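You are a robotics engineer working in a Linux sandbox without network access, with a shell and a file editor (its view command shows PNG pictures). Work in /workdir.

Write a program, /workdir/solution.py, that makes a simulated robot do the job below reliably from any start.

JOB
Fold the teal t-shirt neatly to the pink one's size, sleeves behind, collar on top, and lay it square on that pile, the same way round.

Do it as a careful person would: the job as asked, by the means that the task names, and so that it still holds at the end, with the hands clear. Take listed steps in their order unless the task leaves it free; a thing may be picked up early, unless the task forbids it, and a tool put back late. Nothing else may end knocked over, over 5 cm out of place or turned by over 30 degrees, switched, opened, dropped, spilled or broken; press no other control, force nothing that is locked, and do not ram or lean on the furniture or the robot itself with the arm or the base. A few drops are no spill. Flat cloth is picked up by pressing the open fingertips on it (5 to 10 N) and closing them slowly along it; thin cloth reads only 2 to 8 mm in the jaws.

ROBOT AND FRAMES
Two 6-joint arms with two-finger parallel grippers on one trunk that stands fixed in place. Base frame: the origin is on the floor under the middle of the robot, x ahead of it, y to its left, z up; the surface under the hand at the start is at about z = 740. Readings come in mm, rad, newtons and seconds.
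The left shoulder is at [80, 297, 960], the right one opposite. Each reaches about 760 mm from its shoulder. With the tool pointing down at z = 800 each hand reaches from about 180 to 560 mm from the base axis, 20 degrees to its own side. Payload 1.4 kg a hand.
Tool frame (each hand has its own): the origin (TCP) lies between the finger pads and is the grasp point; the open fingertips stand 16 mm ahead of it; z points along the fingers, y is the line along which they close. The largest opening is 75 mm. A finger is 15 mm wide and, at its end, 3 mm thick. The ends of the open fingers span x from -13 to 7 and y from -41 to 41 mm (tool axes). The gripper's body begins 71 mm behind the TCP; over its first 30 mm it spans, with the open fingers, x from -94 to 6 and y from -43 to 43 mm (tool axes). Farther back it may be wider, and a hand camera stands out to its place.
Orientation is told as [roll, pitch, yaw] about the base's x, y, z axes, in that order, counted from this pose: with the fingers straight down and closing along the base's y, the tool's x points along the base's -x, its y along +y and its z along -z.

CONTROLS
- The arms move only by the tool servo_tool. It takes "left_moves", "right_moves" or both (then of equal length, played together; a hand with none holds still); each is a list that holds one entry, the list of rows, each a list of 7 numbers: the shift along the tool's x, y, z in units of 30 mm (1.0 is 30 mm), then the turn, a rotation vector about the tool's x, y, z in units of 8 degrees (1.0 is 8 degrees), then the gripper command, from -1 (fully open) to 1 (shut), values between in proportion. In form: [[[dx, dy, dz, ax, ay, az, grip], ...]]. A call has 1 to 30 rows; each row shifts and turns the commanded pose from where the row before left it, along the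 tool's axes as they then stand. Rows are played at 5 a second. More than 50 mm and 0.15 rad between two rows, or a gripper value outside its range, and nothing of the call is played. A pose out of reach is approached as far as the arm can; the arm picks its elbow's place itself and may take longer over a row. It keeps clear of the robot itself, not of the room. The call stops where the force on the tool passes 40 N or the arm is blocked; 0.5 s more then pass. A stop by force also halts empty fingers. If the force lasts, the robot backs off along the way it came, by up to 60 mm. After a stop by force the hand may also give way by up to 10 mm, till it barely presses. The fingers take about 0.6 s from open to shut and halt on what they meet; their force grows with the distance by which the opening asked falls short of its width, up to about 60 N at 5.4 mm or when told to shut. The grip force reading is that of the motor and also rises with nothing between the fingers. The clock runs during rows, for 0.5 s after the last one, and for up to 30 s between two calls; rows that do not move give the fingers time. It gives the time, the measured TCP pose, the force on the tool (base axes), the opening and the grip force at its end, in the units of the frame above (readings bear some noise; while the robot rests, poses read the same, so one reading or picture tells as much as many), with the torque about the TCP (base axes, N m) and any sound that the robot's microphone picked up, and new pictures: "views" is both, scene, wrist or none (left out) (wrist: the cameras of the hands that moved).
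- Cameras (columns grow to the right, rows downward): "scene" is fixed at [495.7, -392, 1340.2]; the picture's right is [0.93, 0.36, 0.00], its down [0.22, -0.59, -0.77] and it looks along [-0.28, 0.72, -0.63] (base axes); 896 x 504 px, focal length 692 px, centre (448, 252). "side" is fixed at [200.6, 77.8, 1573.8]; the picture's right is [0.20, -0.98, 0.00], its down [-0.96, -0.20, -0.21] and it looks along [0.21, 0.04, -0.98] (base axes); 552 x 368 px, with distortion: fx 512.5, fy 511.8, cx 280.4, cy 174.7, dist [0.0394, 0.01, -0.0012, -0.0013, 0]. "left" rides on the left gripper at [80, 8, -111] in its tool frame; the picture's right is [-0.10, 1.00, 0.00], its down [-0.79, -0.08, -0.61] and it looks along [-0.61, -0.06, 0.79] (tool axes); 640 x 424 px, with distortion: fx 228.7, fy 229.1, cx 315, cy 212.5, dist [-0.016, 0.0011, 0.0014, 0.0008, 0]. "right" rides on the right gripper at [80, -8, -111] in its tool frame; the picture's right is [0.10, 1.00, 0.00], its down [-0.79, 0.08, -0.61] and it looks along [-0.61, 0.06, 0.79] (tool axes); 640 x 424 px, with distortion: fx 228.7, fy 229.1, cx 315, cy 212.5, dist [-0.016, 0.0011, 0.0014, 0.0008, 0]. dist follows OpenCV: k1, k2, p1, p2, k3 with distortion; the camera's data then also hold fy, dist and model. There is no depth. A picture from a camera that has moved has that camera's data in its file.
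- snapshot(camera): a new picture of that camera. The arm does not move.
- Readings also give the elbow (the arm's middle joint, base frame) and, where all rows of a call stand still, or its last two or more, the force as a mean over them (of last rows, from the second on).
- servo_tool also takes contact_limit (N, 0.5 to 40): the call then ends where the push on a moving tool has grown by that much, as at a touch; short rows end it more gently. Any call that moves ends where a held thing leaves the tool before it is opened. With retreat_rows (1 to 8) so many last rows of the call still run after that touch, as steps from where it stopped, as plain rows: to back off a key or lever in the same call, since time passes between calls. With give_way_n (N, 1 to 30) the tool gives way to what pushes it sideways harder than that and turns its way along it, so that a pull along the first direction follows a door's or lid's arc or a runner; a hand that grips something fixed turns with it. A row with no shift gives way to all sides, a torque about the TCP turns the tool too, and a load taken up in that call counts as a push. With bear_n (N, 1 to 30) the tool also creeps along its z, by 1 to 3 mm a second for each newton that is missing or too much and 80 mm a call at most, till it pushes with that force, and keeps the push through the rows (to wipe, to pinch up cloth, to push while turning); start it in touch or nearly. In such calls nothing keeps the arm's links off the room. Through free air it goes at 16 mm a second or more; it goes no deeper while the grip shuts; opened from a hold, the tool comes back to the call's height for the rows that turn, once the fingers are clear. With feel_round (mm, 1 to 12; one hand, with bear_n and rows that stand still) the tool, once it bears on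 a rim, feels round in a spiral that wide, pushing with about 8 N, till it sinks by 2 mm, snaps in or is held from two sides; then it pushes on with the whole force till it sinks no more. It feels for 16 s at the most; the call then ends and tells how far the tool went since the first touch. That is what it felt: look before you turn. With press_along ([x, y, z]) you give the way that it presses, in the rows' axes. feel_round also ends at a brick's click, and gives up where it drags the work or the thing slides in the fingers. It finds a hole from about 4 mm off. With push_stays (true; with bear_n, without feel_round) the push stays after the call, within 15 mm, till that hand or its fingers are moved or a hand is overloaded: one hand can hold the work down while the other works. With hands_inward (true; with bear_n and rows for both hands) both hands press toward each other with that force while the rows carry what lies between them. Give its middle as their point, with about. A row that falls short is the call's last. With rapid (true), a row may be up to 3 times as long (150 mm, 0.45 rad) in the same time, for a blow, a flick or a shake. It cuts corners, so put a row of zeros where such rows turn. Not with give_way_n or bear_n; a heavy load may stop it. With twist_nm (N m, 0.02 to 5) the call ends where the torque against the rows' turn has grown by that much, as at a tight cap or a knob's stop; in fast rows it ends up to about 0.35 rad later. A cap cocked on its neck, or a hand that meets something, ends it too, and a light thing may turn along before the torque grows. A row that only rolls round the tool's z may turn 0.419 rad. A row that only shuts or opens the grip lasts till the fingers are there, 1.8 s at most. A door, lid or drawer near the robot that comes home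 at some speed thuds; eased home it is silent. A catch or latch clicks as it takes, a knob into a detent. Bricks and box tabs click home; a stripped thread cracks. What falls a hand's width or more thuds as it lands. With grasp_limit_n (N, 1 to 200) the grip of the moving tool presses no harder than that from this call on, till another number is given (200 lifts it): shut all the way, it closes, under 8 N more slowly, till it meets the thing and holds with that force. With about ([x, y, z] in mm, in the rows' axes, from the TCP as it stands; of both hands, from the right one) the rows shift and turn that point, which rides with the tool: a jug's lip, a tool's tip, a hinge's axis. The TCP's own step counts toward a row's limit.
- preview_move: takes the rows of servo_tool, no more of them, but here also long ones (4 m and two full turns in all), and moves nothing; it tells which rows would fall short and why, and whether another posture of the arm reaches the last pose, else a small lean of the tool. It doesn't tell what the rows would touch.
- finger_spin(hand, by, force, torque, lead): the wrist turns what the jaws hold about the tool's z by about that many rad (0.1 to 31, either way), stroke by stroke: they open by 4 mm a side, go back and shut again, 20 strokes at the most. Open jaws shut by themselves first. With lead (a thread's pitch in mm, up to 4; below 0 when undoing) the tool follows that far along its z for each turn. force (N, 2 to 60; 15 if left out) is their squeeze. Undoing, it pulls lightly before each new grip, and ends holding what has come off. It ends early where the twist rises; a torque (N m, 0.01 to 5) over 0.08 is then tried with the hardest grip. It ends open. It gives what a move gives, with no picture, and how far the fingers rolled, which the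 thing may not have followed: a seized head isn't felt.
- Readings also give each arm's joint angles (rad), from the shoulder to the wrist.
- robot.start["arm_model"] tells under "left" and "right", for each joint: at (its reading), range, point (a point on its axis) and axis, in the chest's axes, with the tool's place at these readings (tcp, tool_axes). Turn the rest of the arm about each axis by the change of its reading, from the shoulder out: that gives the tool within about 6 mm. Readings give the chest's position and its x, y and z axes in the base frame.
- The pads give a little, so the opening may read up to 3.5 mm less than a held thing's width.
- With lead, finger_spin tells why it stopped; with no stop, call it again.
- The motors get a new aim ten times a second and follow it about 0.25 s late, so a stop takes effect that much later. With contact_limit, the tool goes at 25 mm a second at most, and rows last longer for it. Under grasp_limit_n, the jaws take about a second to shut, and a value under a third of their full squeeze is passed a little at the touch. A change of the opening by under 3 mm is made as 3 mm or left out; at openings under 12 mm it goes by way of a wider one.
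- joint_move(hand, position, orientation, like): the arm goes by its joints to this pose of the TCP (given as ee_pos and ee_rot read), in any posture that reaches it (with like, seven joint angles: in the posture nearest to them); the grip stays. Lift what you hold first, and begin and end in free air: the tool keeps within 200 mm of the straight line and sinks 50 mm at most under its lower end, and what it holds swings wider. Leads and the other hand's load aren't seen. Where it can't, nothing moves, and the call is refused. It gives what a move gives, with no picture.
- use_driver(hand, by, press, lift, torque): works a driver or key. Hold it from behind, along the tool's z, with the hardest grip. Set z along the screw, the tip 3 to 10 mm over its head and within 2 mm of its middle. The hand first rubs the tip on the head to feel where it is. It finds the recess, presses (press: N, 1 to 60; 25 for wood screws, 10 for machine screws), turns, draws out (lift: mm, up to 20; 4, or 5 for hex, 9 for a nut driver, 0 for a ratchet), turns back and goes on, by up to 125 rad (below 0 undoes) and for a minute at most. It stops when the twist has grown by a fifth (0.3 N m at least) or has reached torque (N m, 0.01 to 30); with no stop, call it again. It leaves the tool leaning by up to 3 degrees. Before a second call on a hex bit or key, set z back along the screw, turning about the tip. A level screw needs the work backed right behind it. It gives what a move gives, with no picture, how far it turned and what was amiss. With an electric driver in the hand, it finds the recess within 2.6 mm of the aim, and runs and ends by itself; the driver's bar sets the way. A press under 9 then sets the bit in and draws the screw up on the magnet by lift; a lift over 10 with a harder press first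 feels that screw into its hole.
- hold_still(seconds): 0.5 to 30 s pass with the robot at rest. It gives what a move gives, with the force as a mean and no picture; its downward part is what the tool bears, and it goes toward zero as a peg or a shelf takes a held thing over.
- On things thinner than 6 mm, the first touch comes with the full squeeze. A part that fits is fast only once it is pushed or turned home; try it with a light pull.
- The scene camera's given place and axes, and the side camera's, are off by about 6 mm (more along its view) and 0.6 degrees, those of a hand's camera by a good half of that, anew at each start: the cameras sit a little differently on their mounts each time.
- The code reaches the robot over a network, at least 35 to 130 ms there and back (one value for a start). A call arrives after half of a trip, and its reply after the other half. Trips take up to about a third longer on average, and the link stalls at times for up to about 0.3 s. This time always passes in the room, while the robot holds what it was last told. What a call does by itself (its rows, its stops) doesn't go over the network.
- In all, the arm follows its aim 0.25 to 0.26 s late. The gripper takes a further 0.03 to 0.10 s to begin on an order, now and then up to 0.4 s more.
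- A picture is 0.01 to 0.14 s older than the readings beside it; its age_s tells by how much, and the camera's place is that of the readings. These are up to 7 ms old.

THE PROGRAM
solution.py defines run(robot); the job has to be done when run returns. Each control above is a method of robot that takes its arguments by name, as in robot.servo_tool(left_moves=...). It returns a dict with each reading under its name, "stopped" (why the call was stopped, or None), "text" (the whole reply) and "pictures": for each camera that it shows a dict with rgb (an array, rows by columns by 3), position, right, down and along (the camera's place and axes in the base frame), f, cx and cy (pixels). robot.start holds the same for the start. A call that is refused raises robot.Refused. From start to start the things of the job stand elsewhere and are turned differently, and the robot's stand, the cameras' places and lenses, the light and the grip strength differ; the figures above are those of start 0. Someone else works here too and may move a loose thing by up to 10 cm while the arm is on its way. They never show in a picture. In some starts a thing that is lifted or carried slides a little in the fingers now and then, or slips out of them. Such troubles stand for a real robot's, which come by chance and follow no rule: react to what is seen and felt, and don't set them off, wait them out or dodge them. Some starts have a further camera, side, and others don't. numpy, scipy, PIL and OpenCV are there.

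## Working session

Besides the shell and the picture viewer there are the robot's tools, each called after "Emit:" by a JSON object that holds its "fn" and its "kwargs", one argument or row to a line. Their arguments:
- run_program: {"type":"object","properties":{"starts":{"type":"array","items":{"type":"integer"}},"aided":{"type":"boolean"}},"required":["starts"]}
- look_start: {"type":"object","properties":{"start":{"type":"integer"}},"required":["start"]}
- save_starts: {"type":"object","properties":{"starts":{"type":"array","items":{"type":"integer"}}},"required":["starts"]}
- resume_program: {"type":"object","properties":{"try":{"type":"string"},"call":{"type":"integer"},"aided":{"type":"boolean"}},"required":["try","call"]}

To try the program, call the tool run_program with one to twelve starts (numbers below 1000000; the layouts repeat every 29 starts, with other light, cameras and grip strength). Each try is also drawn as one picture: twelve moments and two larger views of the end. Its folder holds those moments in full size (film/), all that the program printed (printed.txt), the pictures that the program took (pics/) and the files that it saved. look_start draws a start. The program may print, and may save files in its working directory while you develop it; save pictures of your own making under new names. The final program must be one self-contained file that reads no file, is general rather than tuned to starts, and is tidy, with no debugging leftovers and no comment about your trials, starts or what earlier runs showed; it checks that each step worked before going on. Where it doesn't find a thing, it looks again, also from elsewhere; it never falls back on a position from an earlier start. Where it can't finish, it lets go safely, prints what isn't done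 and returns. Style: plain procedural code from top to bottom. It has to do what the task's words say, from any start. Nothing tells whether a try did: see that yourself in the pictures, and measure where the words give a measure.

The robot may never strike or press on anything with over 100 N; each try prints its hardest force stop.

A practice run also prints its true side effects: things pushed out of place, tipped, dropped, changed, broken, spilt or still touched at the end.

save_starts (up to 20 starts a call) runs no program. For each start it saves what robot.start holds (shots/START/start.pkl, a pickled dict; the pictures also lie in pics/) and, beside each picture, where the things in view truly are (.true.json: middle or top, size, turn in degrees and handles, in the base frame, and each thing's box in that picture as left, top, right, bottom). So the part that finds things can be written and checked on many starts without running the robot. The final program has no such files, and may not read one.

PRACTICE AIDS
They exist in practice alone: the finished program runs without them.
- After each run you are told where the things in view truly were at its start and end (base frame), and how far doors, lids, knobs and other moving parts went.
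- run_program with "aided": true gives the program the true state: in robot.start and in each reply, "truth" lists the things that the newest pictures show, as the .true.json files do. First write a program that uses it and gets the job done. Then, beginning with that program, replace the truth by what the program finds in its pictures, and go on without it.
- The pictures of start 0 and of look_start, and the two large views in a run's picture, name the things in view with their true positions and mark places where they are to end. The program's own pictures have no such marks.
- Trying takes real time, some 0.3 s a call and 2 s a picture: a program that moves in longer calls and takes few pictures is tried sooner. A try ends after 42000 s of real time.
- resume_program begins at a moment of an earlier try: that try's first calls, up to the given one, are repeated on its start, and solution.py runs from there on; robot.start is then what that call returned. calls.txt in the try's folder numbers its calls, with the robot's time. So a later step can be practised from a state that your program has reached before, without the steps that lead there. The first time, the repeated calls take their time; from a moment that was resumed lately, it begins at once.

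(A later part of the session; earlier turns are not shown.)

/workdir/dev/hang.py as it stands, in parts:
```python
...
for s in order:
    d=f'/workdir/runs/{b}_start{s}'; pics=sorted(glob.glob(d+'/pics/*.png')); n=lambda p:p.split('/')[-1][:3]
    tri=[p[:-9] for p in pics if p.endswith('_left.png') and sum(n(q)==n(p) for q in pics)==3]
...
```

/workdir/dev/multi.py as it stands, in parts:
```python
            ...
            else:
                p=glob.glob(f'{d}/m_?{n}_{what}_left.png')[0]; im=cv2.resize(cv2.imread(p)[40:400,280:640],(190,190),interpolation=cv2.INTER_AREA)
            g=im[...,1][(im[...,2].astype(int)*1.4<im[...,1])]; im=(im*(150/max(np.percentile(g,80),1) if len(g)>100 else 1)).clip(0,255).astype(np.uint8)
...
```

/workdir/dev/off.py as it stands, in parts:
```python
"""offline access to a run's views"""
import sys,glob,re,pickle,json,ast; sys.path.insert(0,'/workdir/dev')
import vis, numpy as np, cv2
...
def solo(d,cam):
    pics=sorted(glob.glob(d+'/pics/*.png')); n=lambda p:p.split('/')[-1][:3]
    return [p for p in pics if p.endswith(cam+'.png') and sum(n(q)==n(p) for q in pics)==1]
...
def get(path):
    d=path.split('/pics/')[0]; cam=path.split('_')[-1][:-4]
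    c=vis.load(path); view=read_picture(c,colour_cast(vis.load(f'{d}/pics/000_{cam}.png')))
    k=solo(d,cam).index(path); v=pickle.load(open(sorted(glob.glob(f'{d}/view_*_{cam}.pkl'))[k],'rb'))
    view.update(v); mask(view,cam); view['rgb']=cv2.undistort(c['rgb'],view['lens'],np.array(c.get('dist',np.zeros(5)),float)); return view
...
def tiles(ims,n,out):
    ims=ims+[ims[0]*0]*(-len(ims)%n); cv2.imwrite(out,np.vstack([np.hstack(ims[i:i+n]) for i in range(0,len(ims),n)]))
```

View /tmp/a.png

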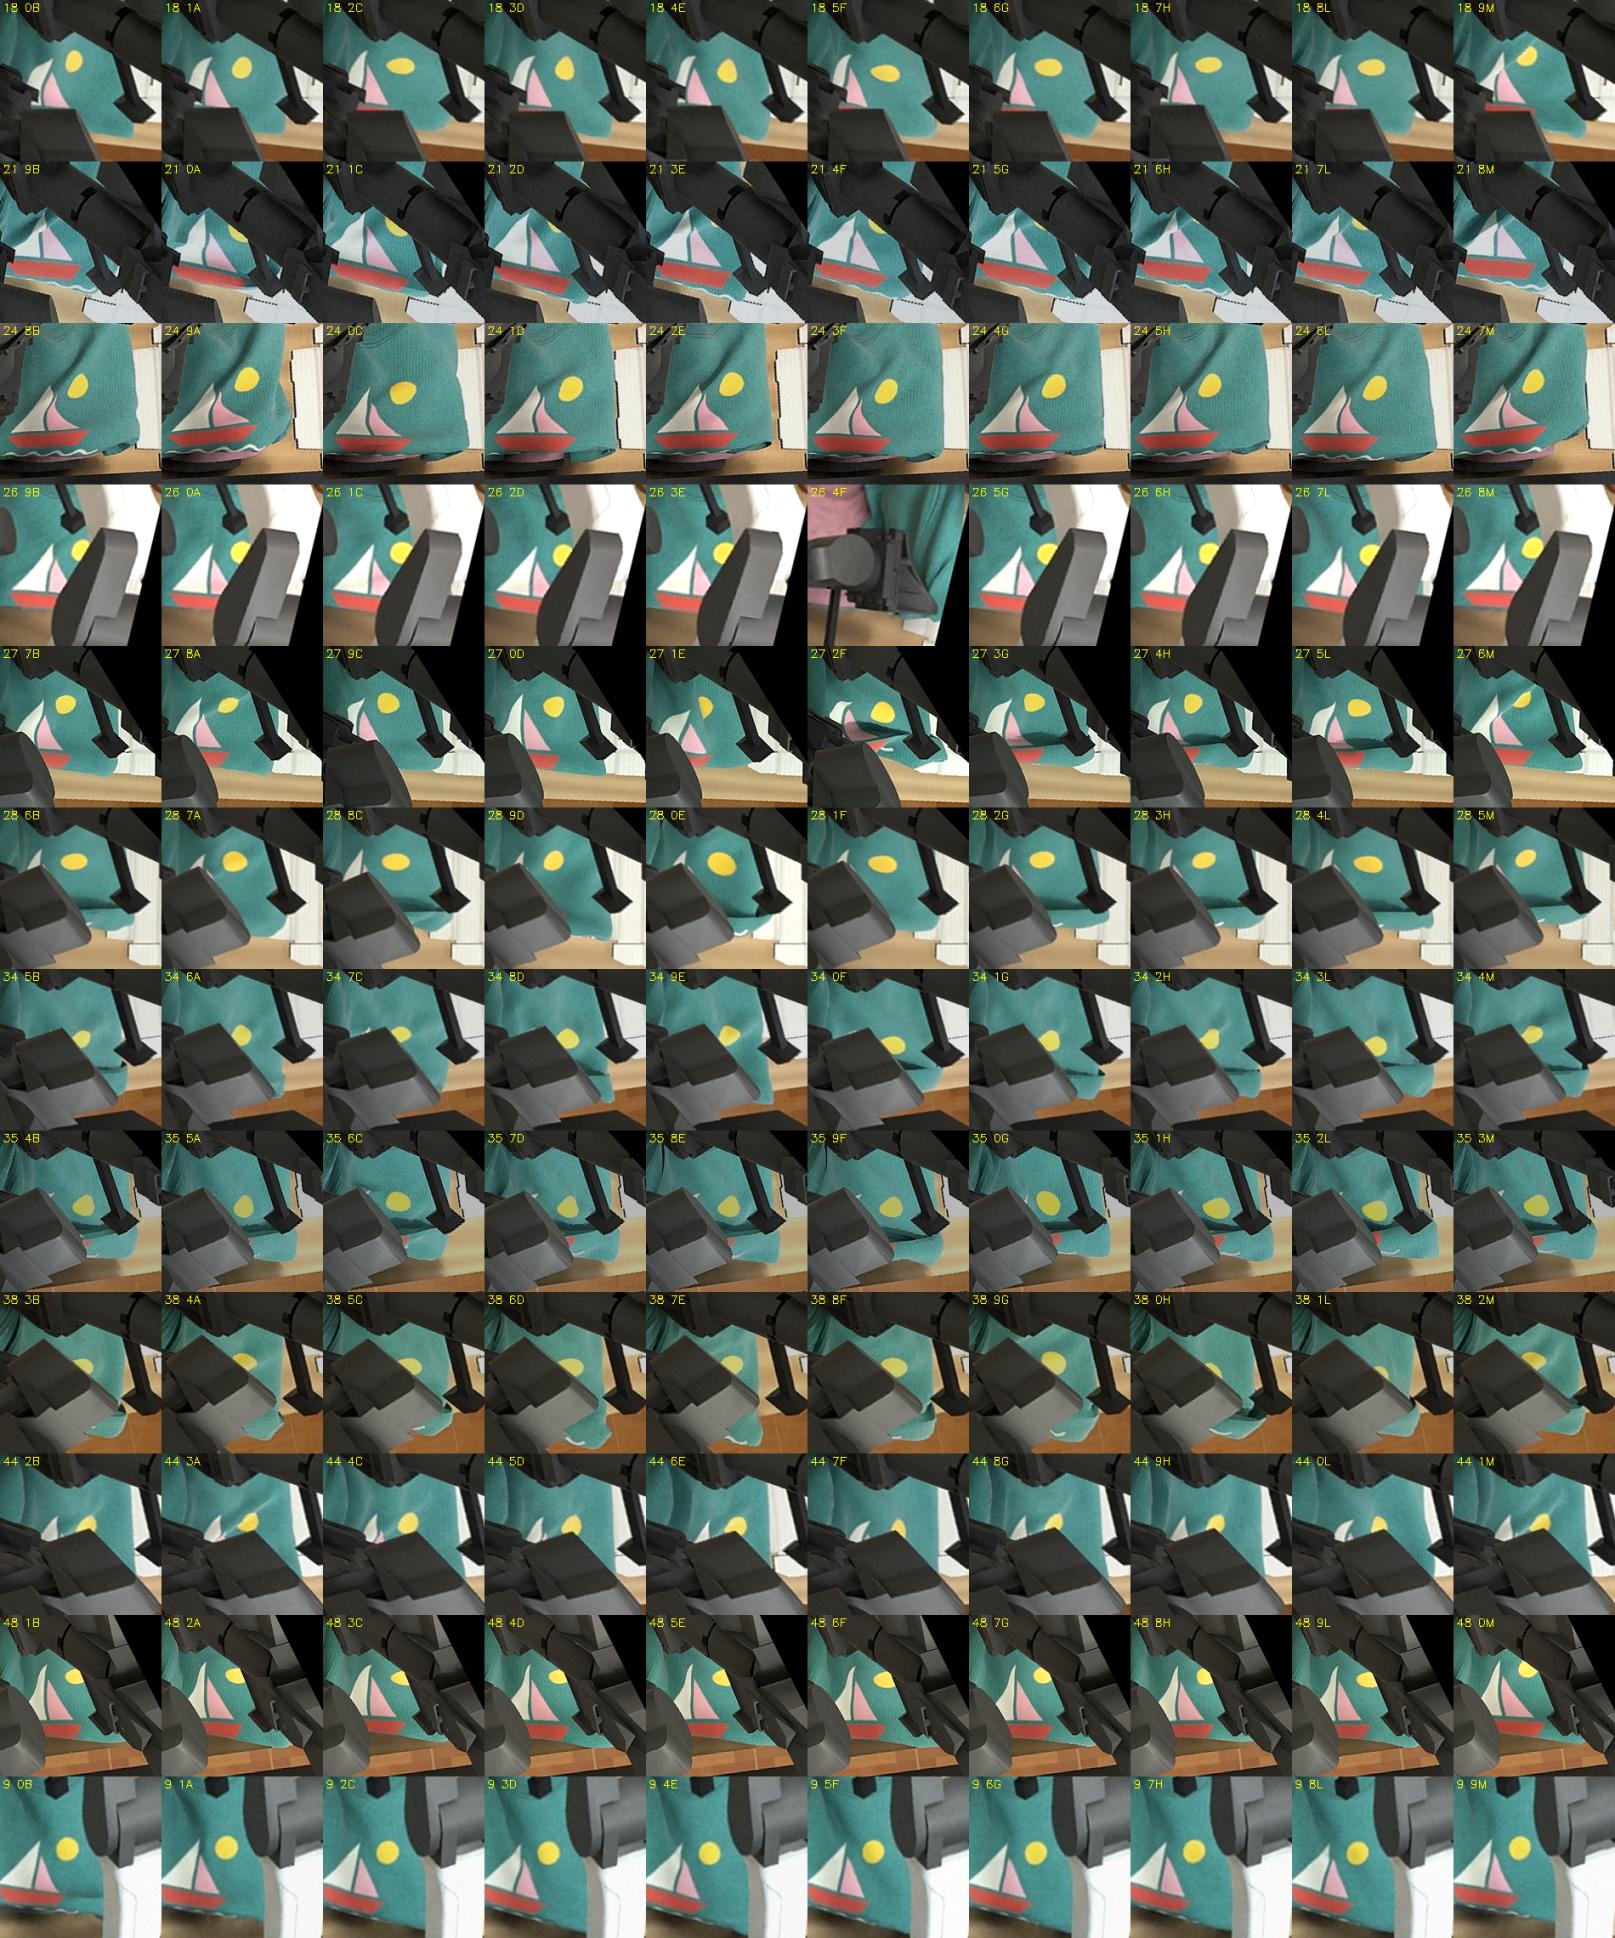

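```bash
cd /workdir; cat > /tmp/q.py <<'E'
import sys; sys.path.insert(0,'/workdir/dev')
from off import *
ims=[]; cam=sys.argv[3]; ks=[int(k) for k in sys.argv[4].split(',')]
for s in sys.argv[2].split(','):
    b=sys.argv[1]
    if '_' in s: b,s=s.split('_')
    d=f'/workdir/runs/{b}_start{s}'; pics=sorted(glob.glob(d+'/pics/*.png')); n=lambda p:p.split('/')[-1][:3]
    tri=[p[:-9] for p in pics if p.endswith('_left.png') and sum(n(q)==n(p) for q in pics)>=3 and n(p)!='000']
    for k in ks:
        p=tri[k]+f'_{cam}.png'
        im=cv2.imread(p); im=(255*(im/max(np.percentile(im,90),1)*0.8).clip(0,1)**0.75).astype(np.uint8); im=cv2.resize(im,(475,int(475*im.shape[0]/im.shape[1])),interpolation=cv2.INTER_AREA); cv2.putText(im,b+' '+s+' '+n(p),(4,18),0,0.6,(0,255,255),2); ims.append(im)
tiles(ims,4,'/tmp/a.png')
E
python3 /tmp/q.py 029 13,34,38,17,43,26 left 0,1,2,3
```

```text
(no output)
```

View /tmp/a.png

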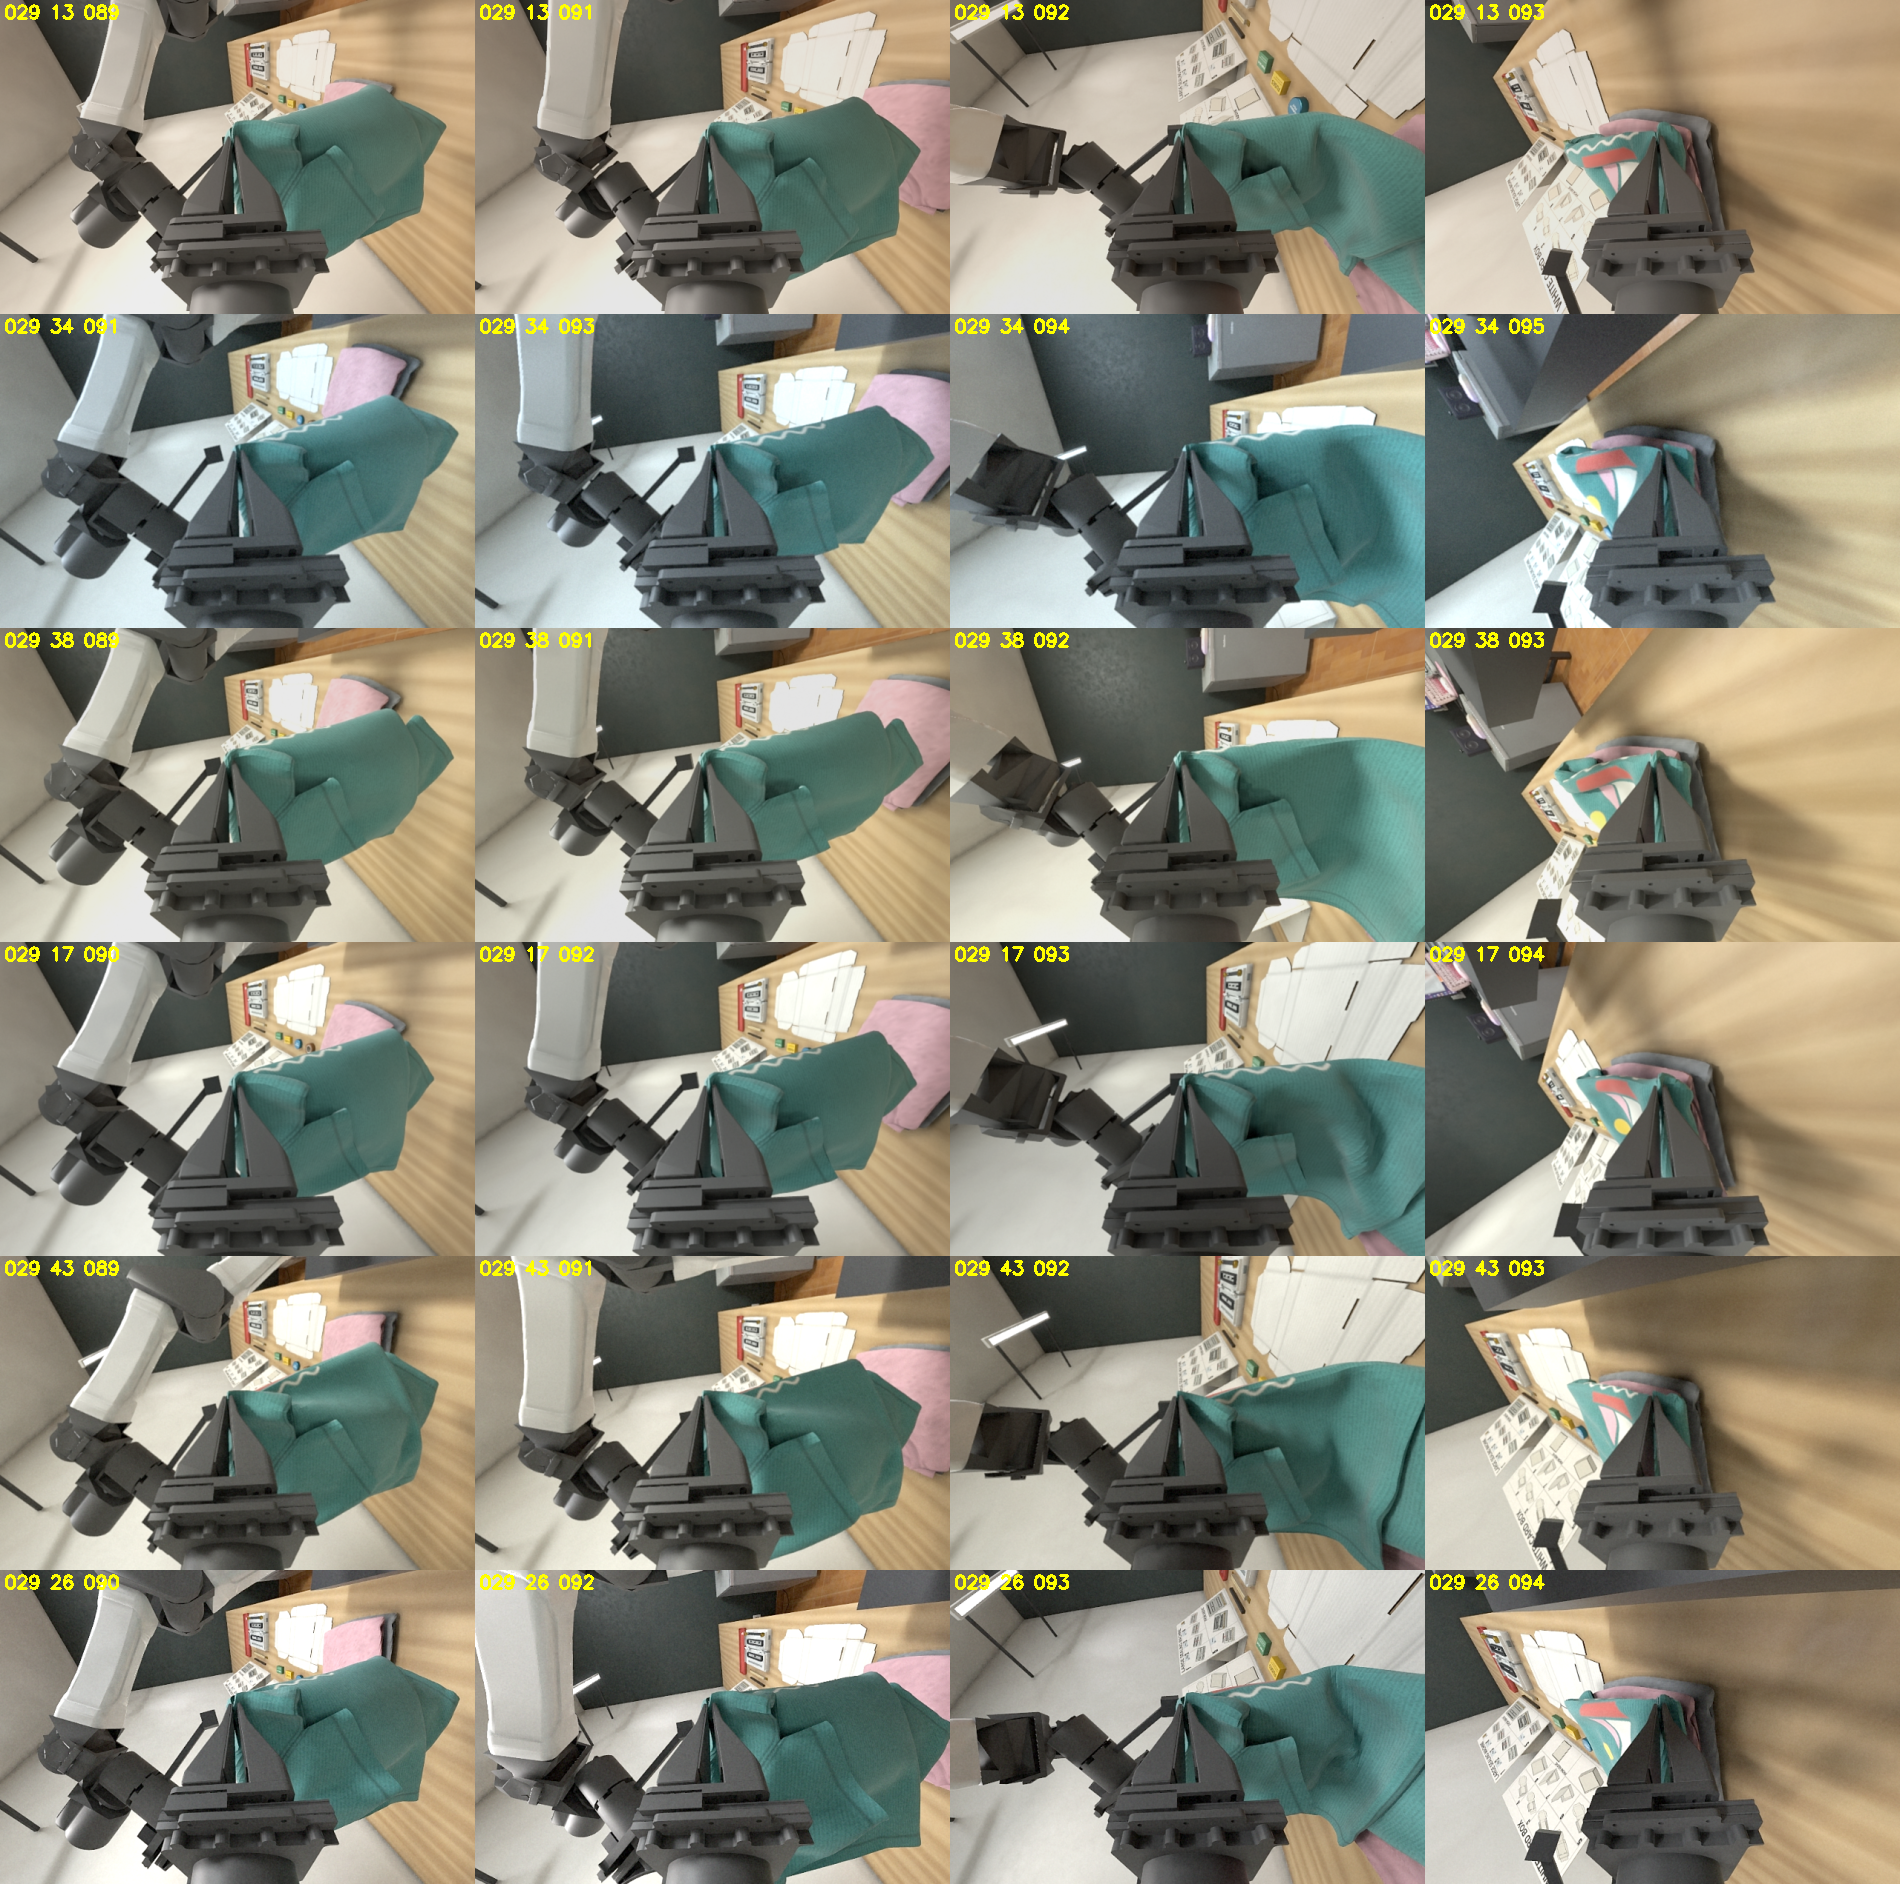

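```bash
cd /workdir; python3 dev/hm.py 029_start12,029_start1,029_start17,029_start20,029_start27,029_start26,029_start45,029_start43 end; grep -h TRUE runs/029_start{12,1,17,20,27,26,45,43}/log.txt | awk '{print $(NF-2)}' | tr '\n' ' '
```

```text
1200.0 1199.0 1013.0 833.0 827.0 819.0 819.0 819.0 819.0 819.0 819.0 819.0 819.0 1203.0 1202.0 1017.0 833.0 830.0 827.0 827.0 827.0 827.0 827.0 827.0 827.0 827.0 1203.0 1202.0 1019.0 829.0 820.0 817.0 817.0 817.0 817.0 817.0 817.0 817.0 817.0 1206.0 1208.0 1022.0 827.0 829.0 823.0 823.0 823.0 823.0 823.0 823.0 823.0 823.0 1191.0 1207.0 1017.0 834.0 832.0 827.0 827.0 827.0 827.0 827.0 827.0 827.0 827.0 1194.0 1203.0 1017.0 829.0 828.0 821.0 821.0 821.0 821.0 821.0 821.0 821.0 821.0 1196.0 1201.0 1014.0 829.0 823.0 817.0 817.0 817.0 817.0 817.0 817.0 817.0 817.0 1196.0 1202.0 1014.0 829.0 826.0 821.0 821.0 821.0 821.0 821.0 821.0 821.0 821.0 
```

View /tmp/a.png

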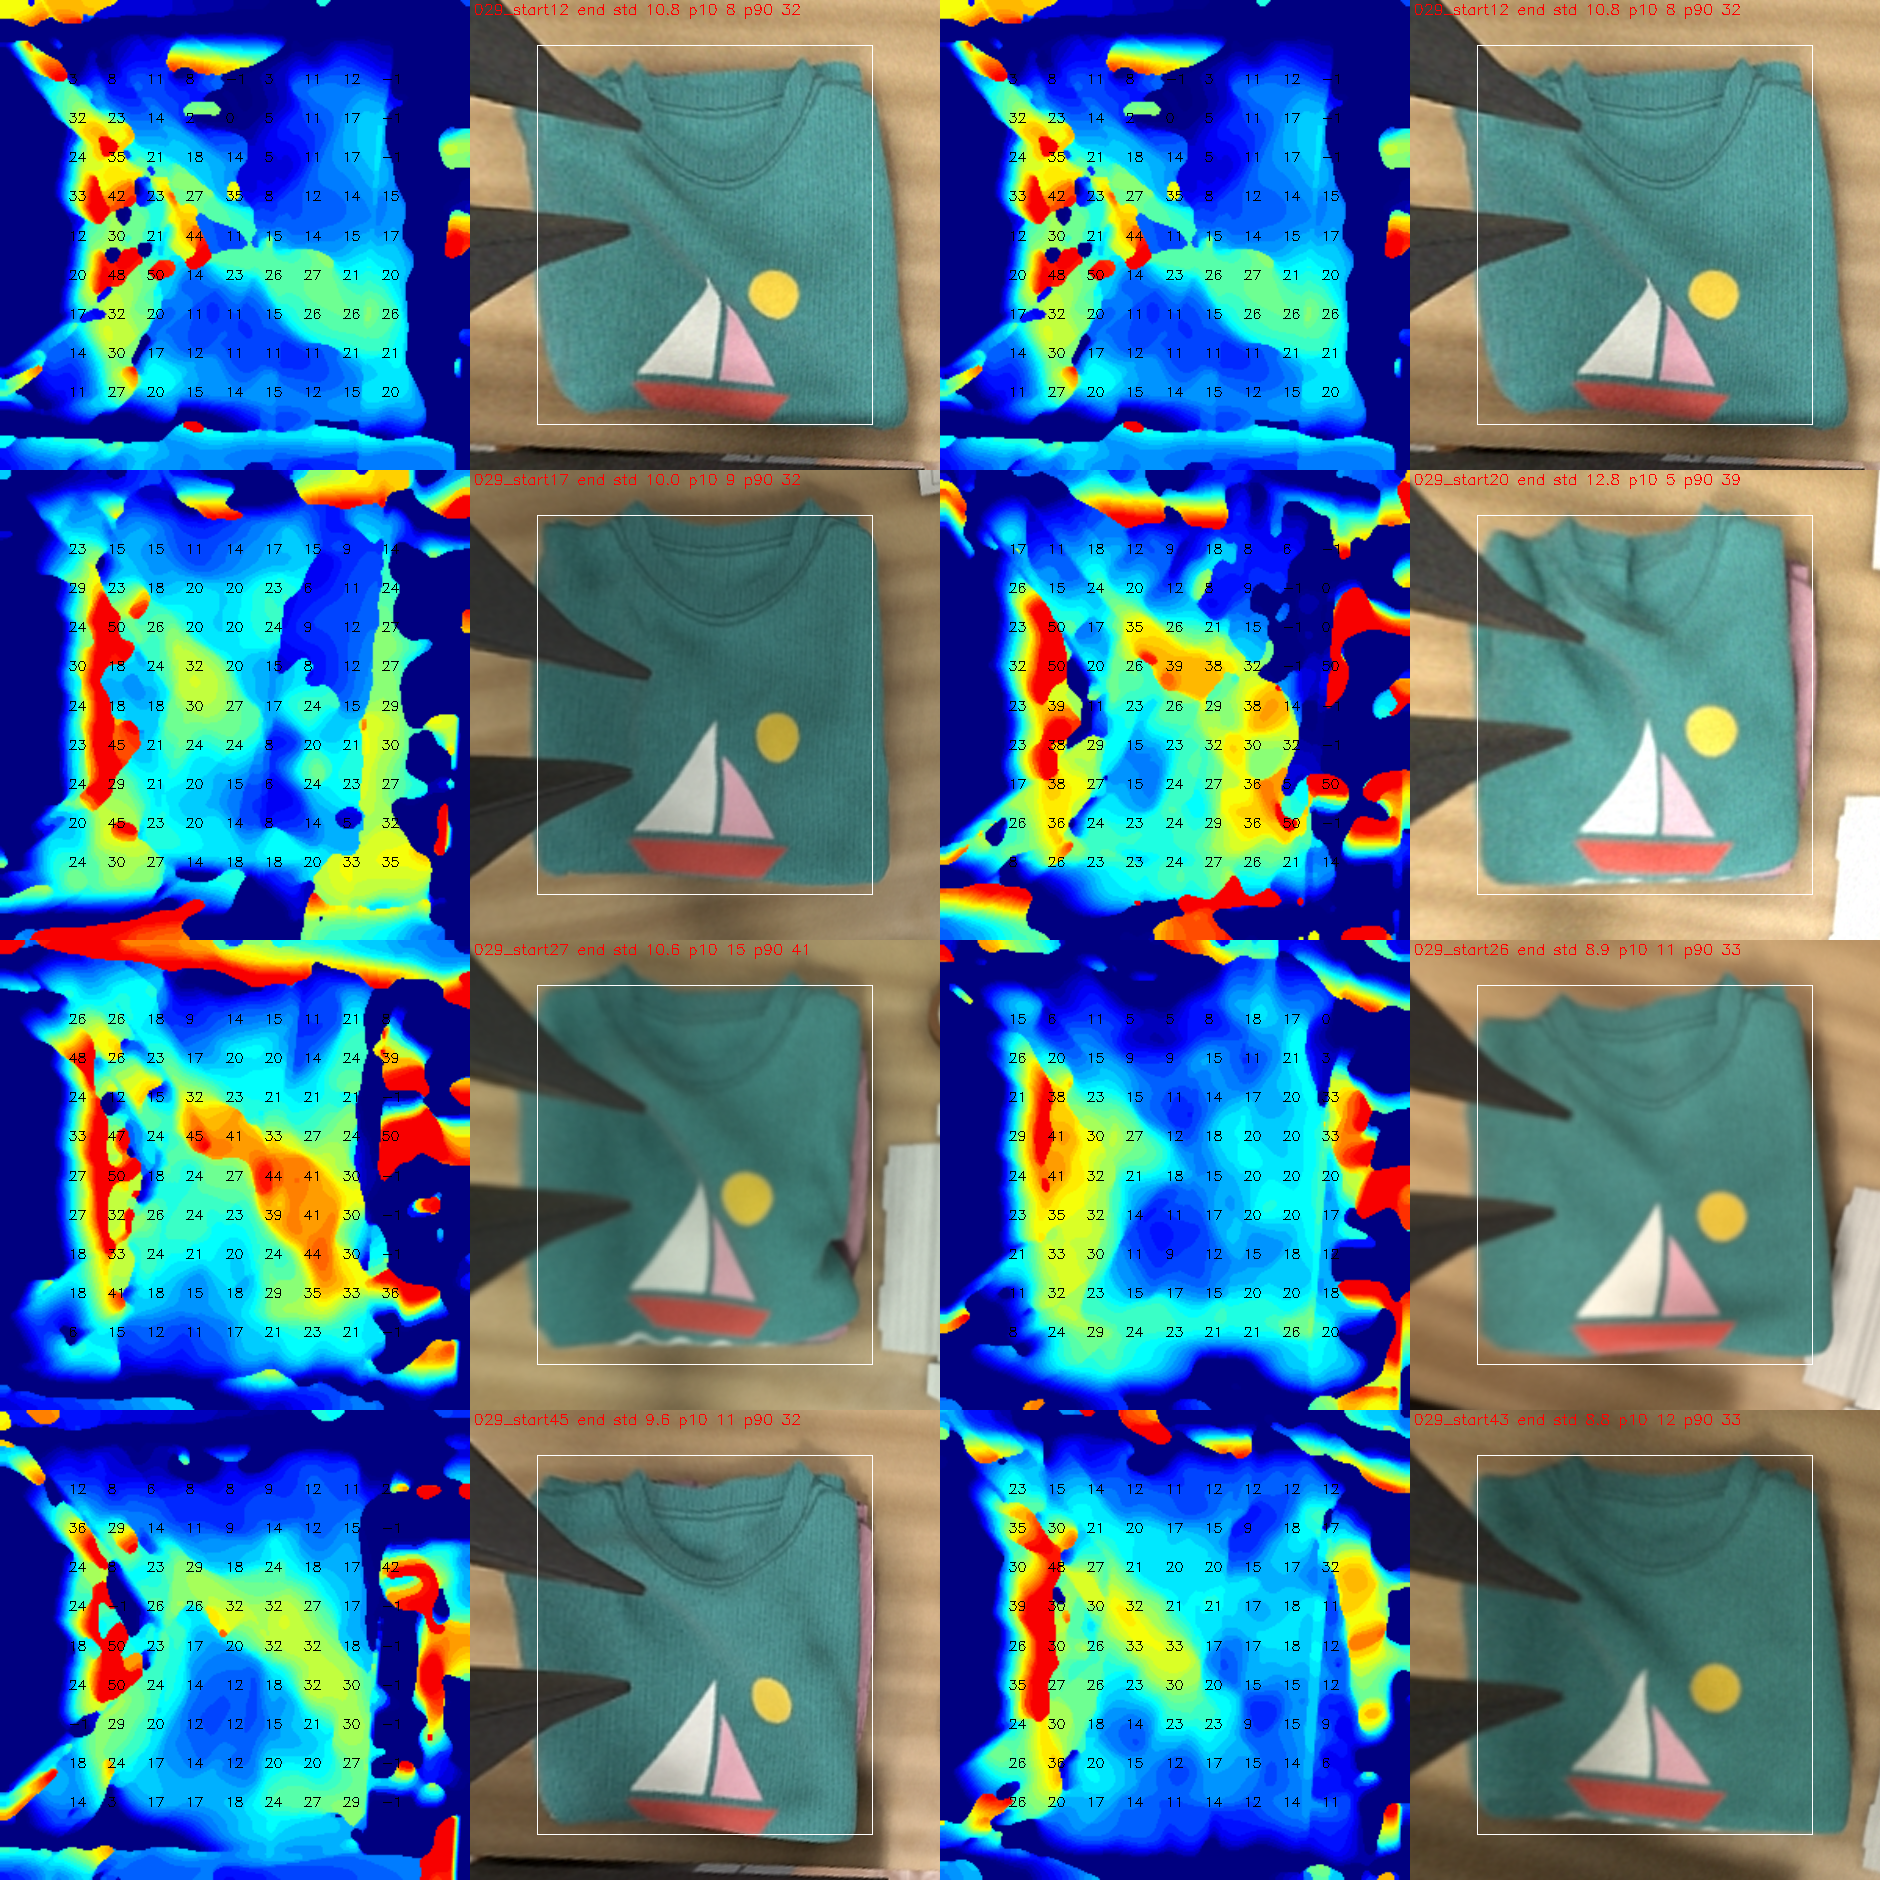

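```bash
cd /workdir; python3 /tmp/q.py 029 13,34,38,27,17,43,26,12,45,1,20 right 1,2; cp /tmp/a.png /tmp/b.png;  python3 /tmp/q.py 029 13,34,38,27,17,43,26,12,45,1,20 scene 1,2
```

```text
(no output)
```

View /tmp/a.png

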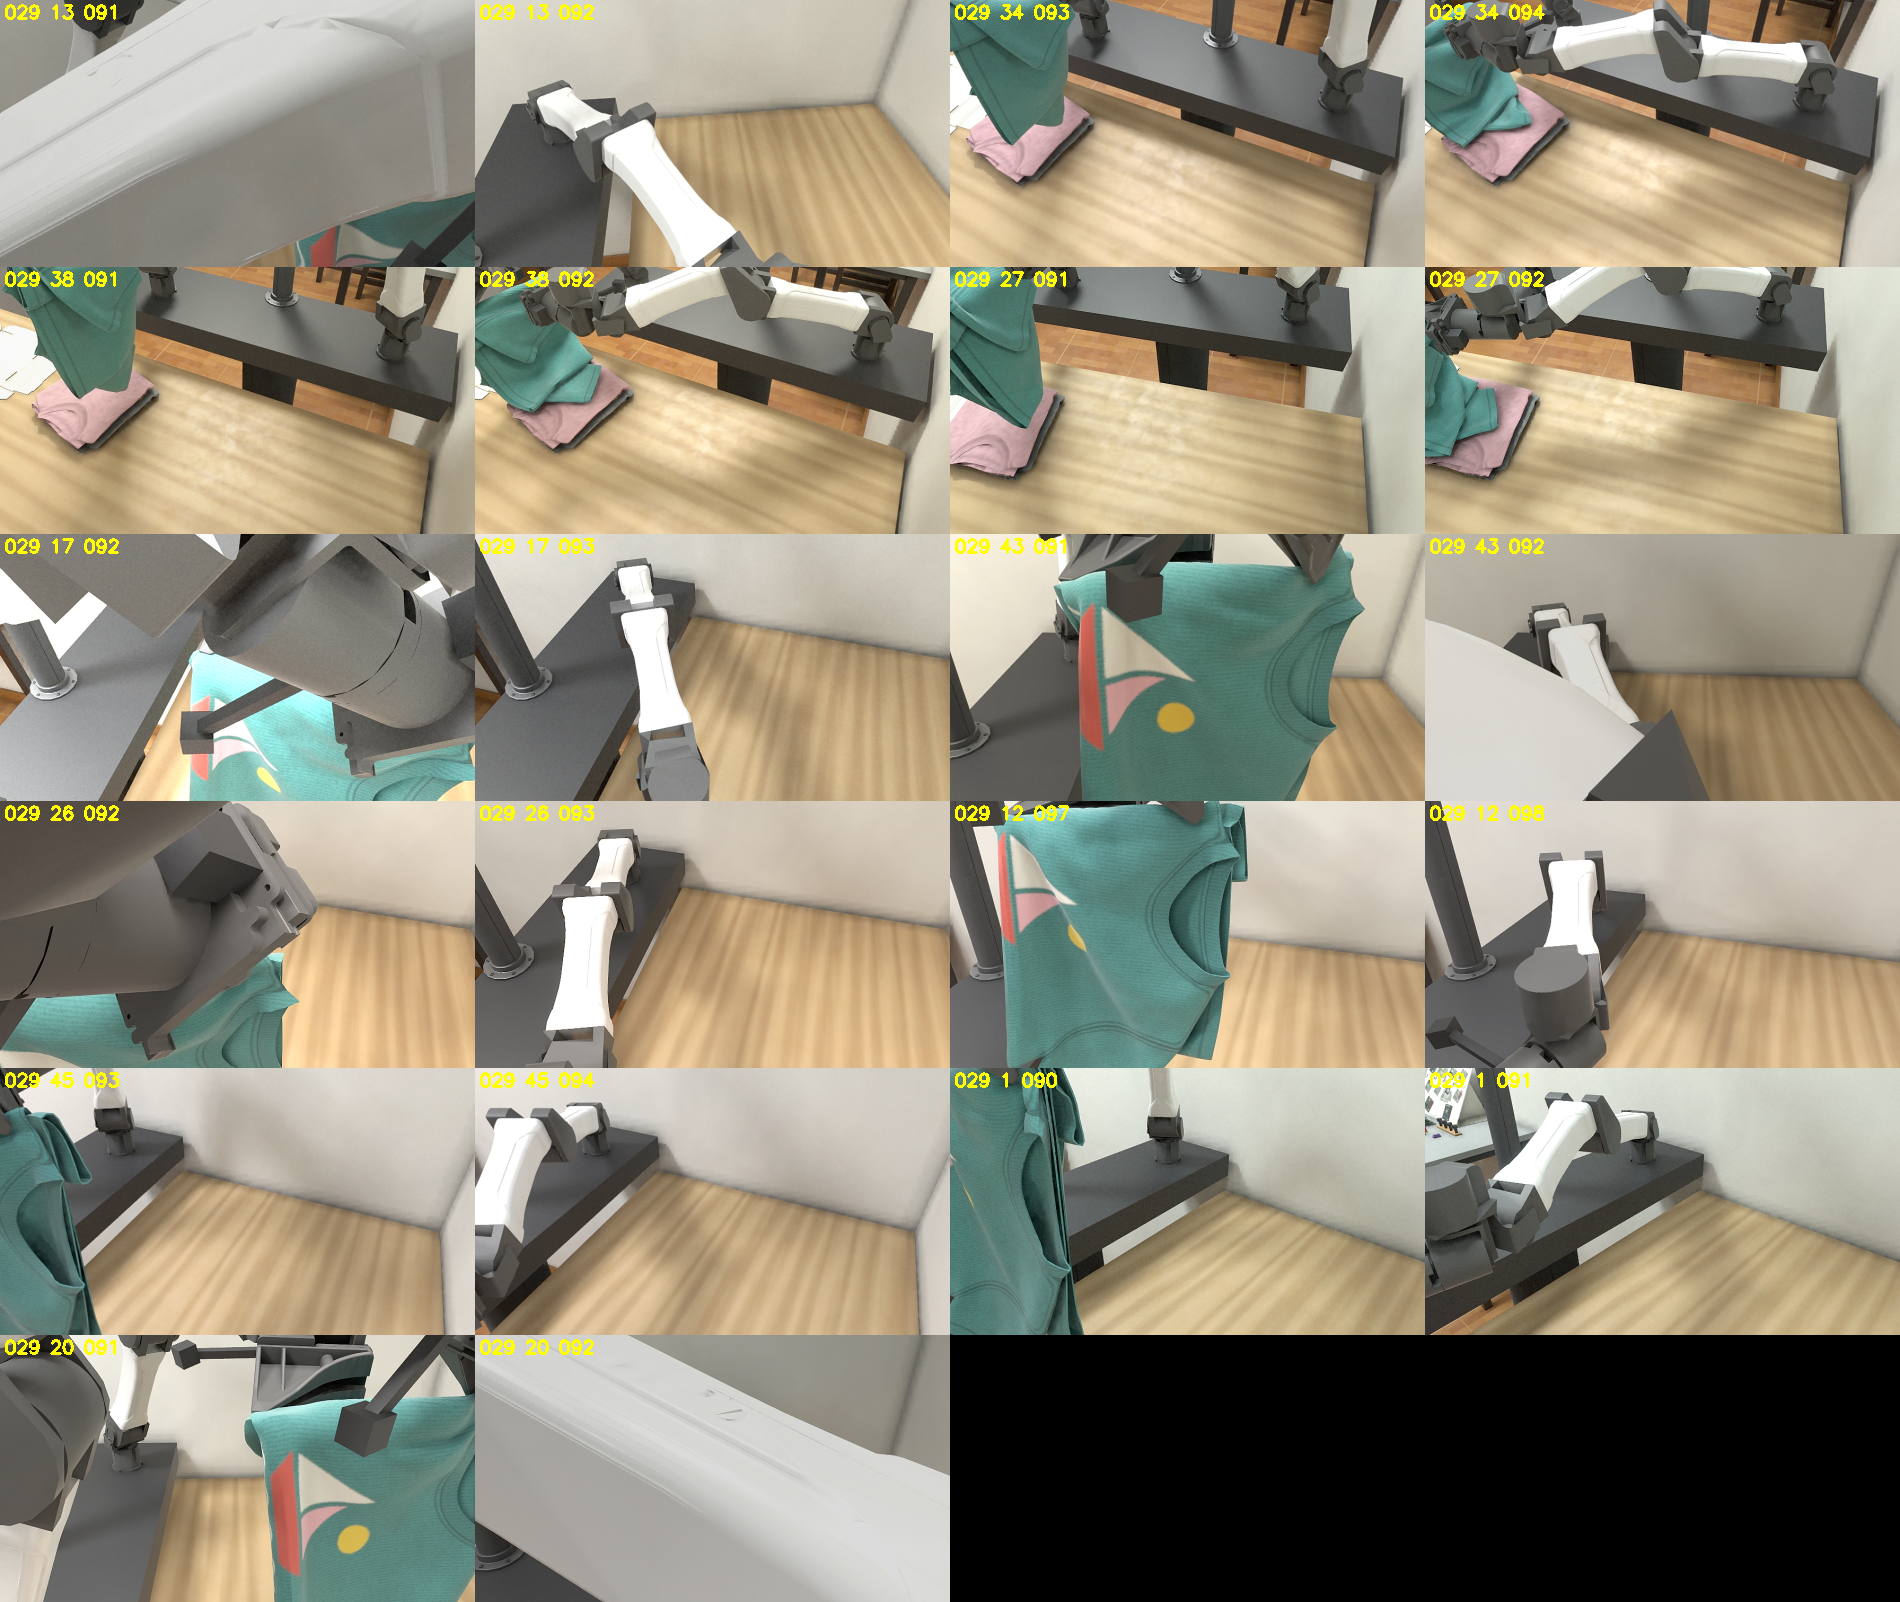

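```bash
cd /workdir; cp -r src dev/src_029; cat dev/mkm.sh; cat dev/dry3.py; cat /tmp/k.py
```

```text
cd /workdir; cat src/a_head.py src/b_kin.py src/c_move.py src/d_see.py src/e_job.py dev/x_dev.py dev/x_multi.py dev/var.py > solution.py
"""Dry run with drawn pictures: code paths, row limits, reach, rough clearance."""
import sys, os, pickle, json, traceback, numpy as np, cv2
from scipy.spatial.transform import Rotation as Rot
os.environ['DRY']=sys.argv[1]
ns={}; exec(open('/workdir/solution.py').read(), ns)
k={}
for f in ('base','kin','clear'): exec(open(f'/workdir/dev/{f}.py').read(),k)
place,SHIRT=ns['place'],ns['SHIRT']
def col(t,g): return tuple(float(x) for x in ((g+6)*np.exp([t[0],0,t[1]])-6))
def rect(a,b): return np.array([(-a,-b),(a,-b),(a,b),(-a,b)],float)
PRINT=[np.array([(268,-38),(268,54),(360,0)],float),np.array([(346+14*np.cos(a),-42+14*np.sin(a)) for a in np.arange(0,6.3,.3)])]
class Fake:
    class Refused(Exception): pass
    def __init__(s,n):
        s.start=pickle.load(open(f'/workdir/shots/{n}/start.pkl','rb')); T={t['name']:t for t in json.load(open(f'/workdir/shots/{n}/pics/000_scene.true.json'))['things']+json.load(open(f'/workdir/shots/{n}/pics/000_right.true.json'))['things']}
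        t=T['teal t-shirt']; oc=np.array(t['own_corners'])[:,:2]; o=(oc[0]+oc[1])/2; u=np.array(t['neck'][:2])-o
        s.chest=np.r_[o,np.degrees(np.arctan2(u[1],u[0]))]; s.teal=(place(s.chest,SHIRT),742); p=T['folded pink t-shirt']; s.pile=np.r_[p['centre'][:2],(p['yaw']+90+90)%180-90]
        s.wall=s.teal[0][:,1].max()+10; s.r=dict(s.start); s.r['text']=''; s.mount={}; s.worst={}
        for h in ('left','right'):
            c=s.start['pictures'][h]; p,R=k['pose'](s.start,h); s.mount[h]=(R.T@(np.array(c['position'])-p),np.array([c['right'],c['down'],c['along']])@R)
        s.start['pictures']={c:s.draw(c) for c in s.start['pictures']}
    def draw(s,camera):
        c=dict(s.start['pictures'][camera]); c['dist']=[0]*5
        if camera in s.mount:
            p,R=k['pose'](s.r,camera); c['position']=p+R@s.mount[camera][0]; c['right'],c['down'],c['along']=s.mount[camera][1]@R.T
        A=np.array([c['right'],c['down'],c['along']]); H,W=c['rgb'].shape[:2]; im=np.zeros((H,W,3),np.uint8); im[:]=col((.18,-.3),140)
        yy,xx=np.mgrid[:H,:W]; rays=np.dstack([(xx-c['cx'])/c['f'],(yy-c['cy'])/c.get('fy',c['f']),np.ones((H,W))])@A
        for (poly,z),t in sorted((((place(s.pile,rect(122,107.5)),771),(.25,.06)),(s.teal,(-.57,-.02)),*[((place(s.chest,q),s.teal[1]+1),(0,0)) for q in PRINT]),key=lambda a:a[0][1]):
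            P=np.array(c['position'])+rays*((z-c['position'][2])/np.minimum(rays[...,2:],-1e-3)); m=np.zeros((1600,2000),np.uint8); cv2.fillPoly(m,[((poly+[0,1000])[:,::-1]).round().astype(np.int32)],1)
            im[m[np.clip(P[...,0].round(),0,1599).astype(int),np.clip(P[...,1].round()+1000,0,1999).astype(int)]>0]=col(t,130)
        c['rgb']=im; return c
    def snapshot(s,camera):
        return dict(s.r,pictures={camera:s.draw(camera)})
    def preview_move(s,**kw): return dict(text='')
    def hold_still(s,**kw): return s.r
    def servo_tool(s,**kw):
        r=dict(s.r); st=ns['stage'](); P={}; json.dumps(kw); n=len((kw.get('left_moves') or kw.get('right_moves'))[0]); assert 0<n<=30
        for h in('left','right'):
            p,R=k['pose'](r,h); P[h]=[(p,R)]*n
            if h+'_moves' not in kw: continue
            rows=np.array(kw[h+'_moves'][0]); assert len(rows)==n; P[h]=[]
            for row in rows:
                assert np.linalg.norm(row[:3])*30<=50 and np.linalg.norm(row[3:6])*np.radians(8)<=0.15, (st,row)
                p=p+R@row[:3]*30; R=R@Rot.from_rotvec(row[3:6]*np.radians(8)).as_matrix(); P[h].append((p,R))
            if 'bear_n' in kw: p[2]=742-16*R[2,2]
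            r[h+'_ee_pos']=p.tolist(); r[h+'_ee_rot']=Rot.from_matrix(R@k['R0']).as_euler('xyz').tolist(); r[h+'_grip_width']=max(5,(1-row[6])*37.5)
        hands=[h for h in P if h+'_moves' in kw]
        g=[k['arm_gap'](a,b) for a,b in zip(P['left'],P['right'])]; m={h[0]:round(float(min(k['margin'](h,*x) for x in P[h])),2) for h in hands}; b={h[0]:round(min(k['body_gap'](h,*x) for x in P[h])) for h in hands}
        w=max(k['wall_y']('left',*x) for x in P['left']); lean={h[0]:round(np.degrees(np.arccos(np.clip(-P[h][-1][1][2,2],-1,1)))) for h in hands}
        bad=min(g)<25 or min(m.values())<-0.01 or min(b.values())<0 or w>max(s.wall,405)
        if bad or len(sys.argv)>2: print(sys.argv[1],'%-28s rows %d gap %.0f@%d'%(st,n,min(g),np.argmin(g)),'margin',m,'body',b,'wall %.0f'%w,'lean',lean,'<<<' if bad else '')
        fr=sys._getframe()
        loc={}
        while fr: loc.setdefault(fr.f_code.co_name,fr.f_locals); fr=fr.f_back
        if st.startswith('halve'): s.chest=ns['moved'](loc['halve']['crease'],-260,0); s.teal=(place(loc['halve']['crease'],np.array([(0,182)]+[(u-260,v) for u,v in SHIRT if u>260]+[(0,-182)])),744)
        if st=='take_side' and hands==['left']: s.teal=(s.teal[0]+[-8,20],744)
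        if st.startswith('lay_on_pile/let_go'): s.chest=ns['moved'](s.pile,-122-260,0); s.teal=(place(s.pile,rect(122,107)),792)
        r['clock']+=n*0.2+0.6; r['pictures']={}; s.r=r; return r
f=Fake(int(sys.argv[1])%29); ns['run'](f); print(sys.argv[1],'time %.0f'%f.r['clock'])
import numpy as np, sys
k={}
for f in ('base','kin','clear'): exec(open(f'/workdir/dev/{f}.py').read(),k)
ns={}; exec(''.join(open(f'/workdir/src/{f}.py').read() for f in ('a_head','b_kin','c_move','d_see','e_job')),ns)
rig=dict(errors={h:np.zeros(12) for h in ('left','right')}); N='upper fore wrist b40 b65 stem bodyfar bodynear cam stalk tip mid'.split()
for f in [(360,-336,14),(355,-345,14),(310,-289,0),(305,-322,0),(320,-352,0),(335,-330,9),(335,-276,-10),(396,-340,12),(500,-288,6),(441,-345,4)]:
  for tw in (20,):
    ns['TWIST']=tw; keys=ns['lay_keys'](rig,np.array(f,float),dict(left=-112,right=84),104); o=[]
    for key in keys:
        P={}
        for h in key:
            tip,R=ns['as_read'](rig,h,key[h]); R=ns['posture'](h,tip,R,R); P[h]=(tip-16*R[:,2],R)
        a,G=k['_frames']('left',*P['left']); b,_=k['_frames']('right',*P['right']); D=np.linalg.norm(a[:,None]-b[None],axis=2)-k['_RA'][G][:,None]-k['_RA'][G][None]; i,j=np.unravel_index(D.argmin(),D.shape)
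        d=np.stack([a[:,0]-181.4,a[:,2]-865],-1); box=np.linalg.norm(np.maximum(d,0),axis=-1)+np.minimum(d.max(-1),0)-k['_RP'][G]; box[G<2]=99
        bg=k['body_gap']('left',*P['left'])
        o.append(('%.0f'%D.min()+(':%s-%s'%(N[G[i]],N[G[j]]) if D.min()<36 else ''))+(' [%.0f %s %.0f]'%(box.min(),N[G[box.argmin()]],bg) if bg<8 else ''))
    print(f,tw,round(ns['within'](np.array(f,float),keys[4]['left'])[1]),[int(x['left'][4]) for x in keys[3:8]],' | '.join(o))
```

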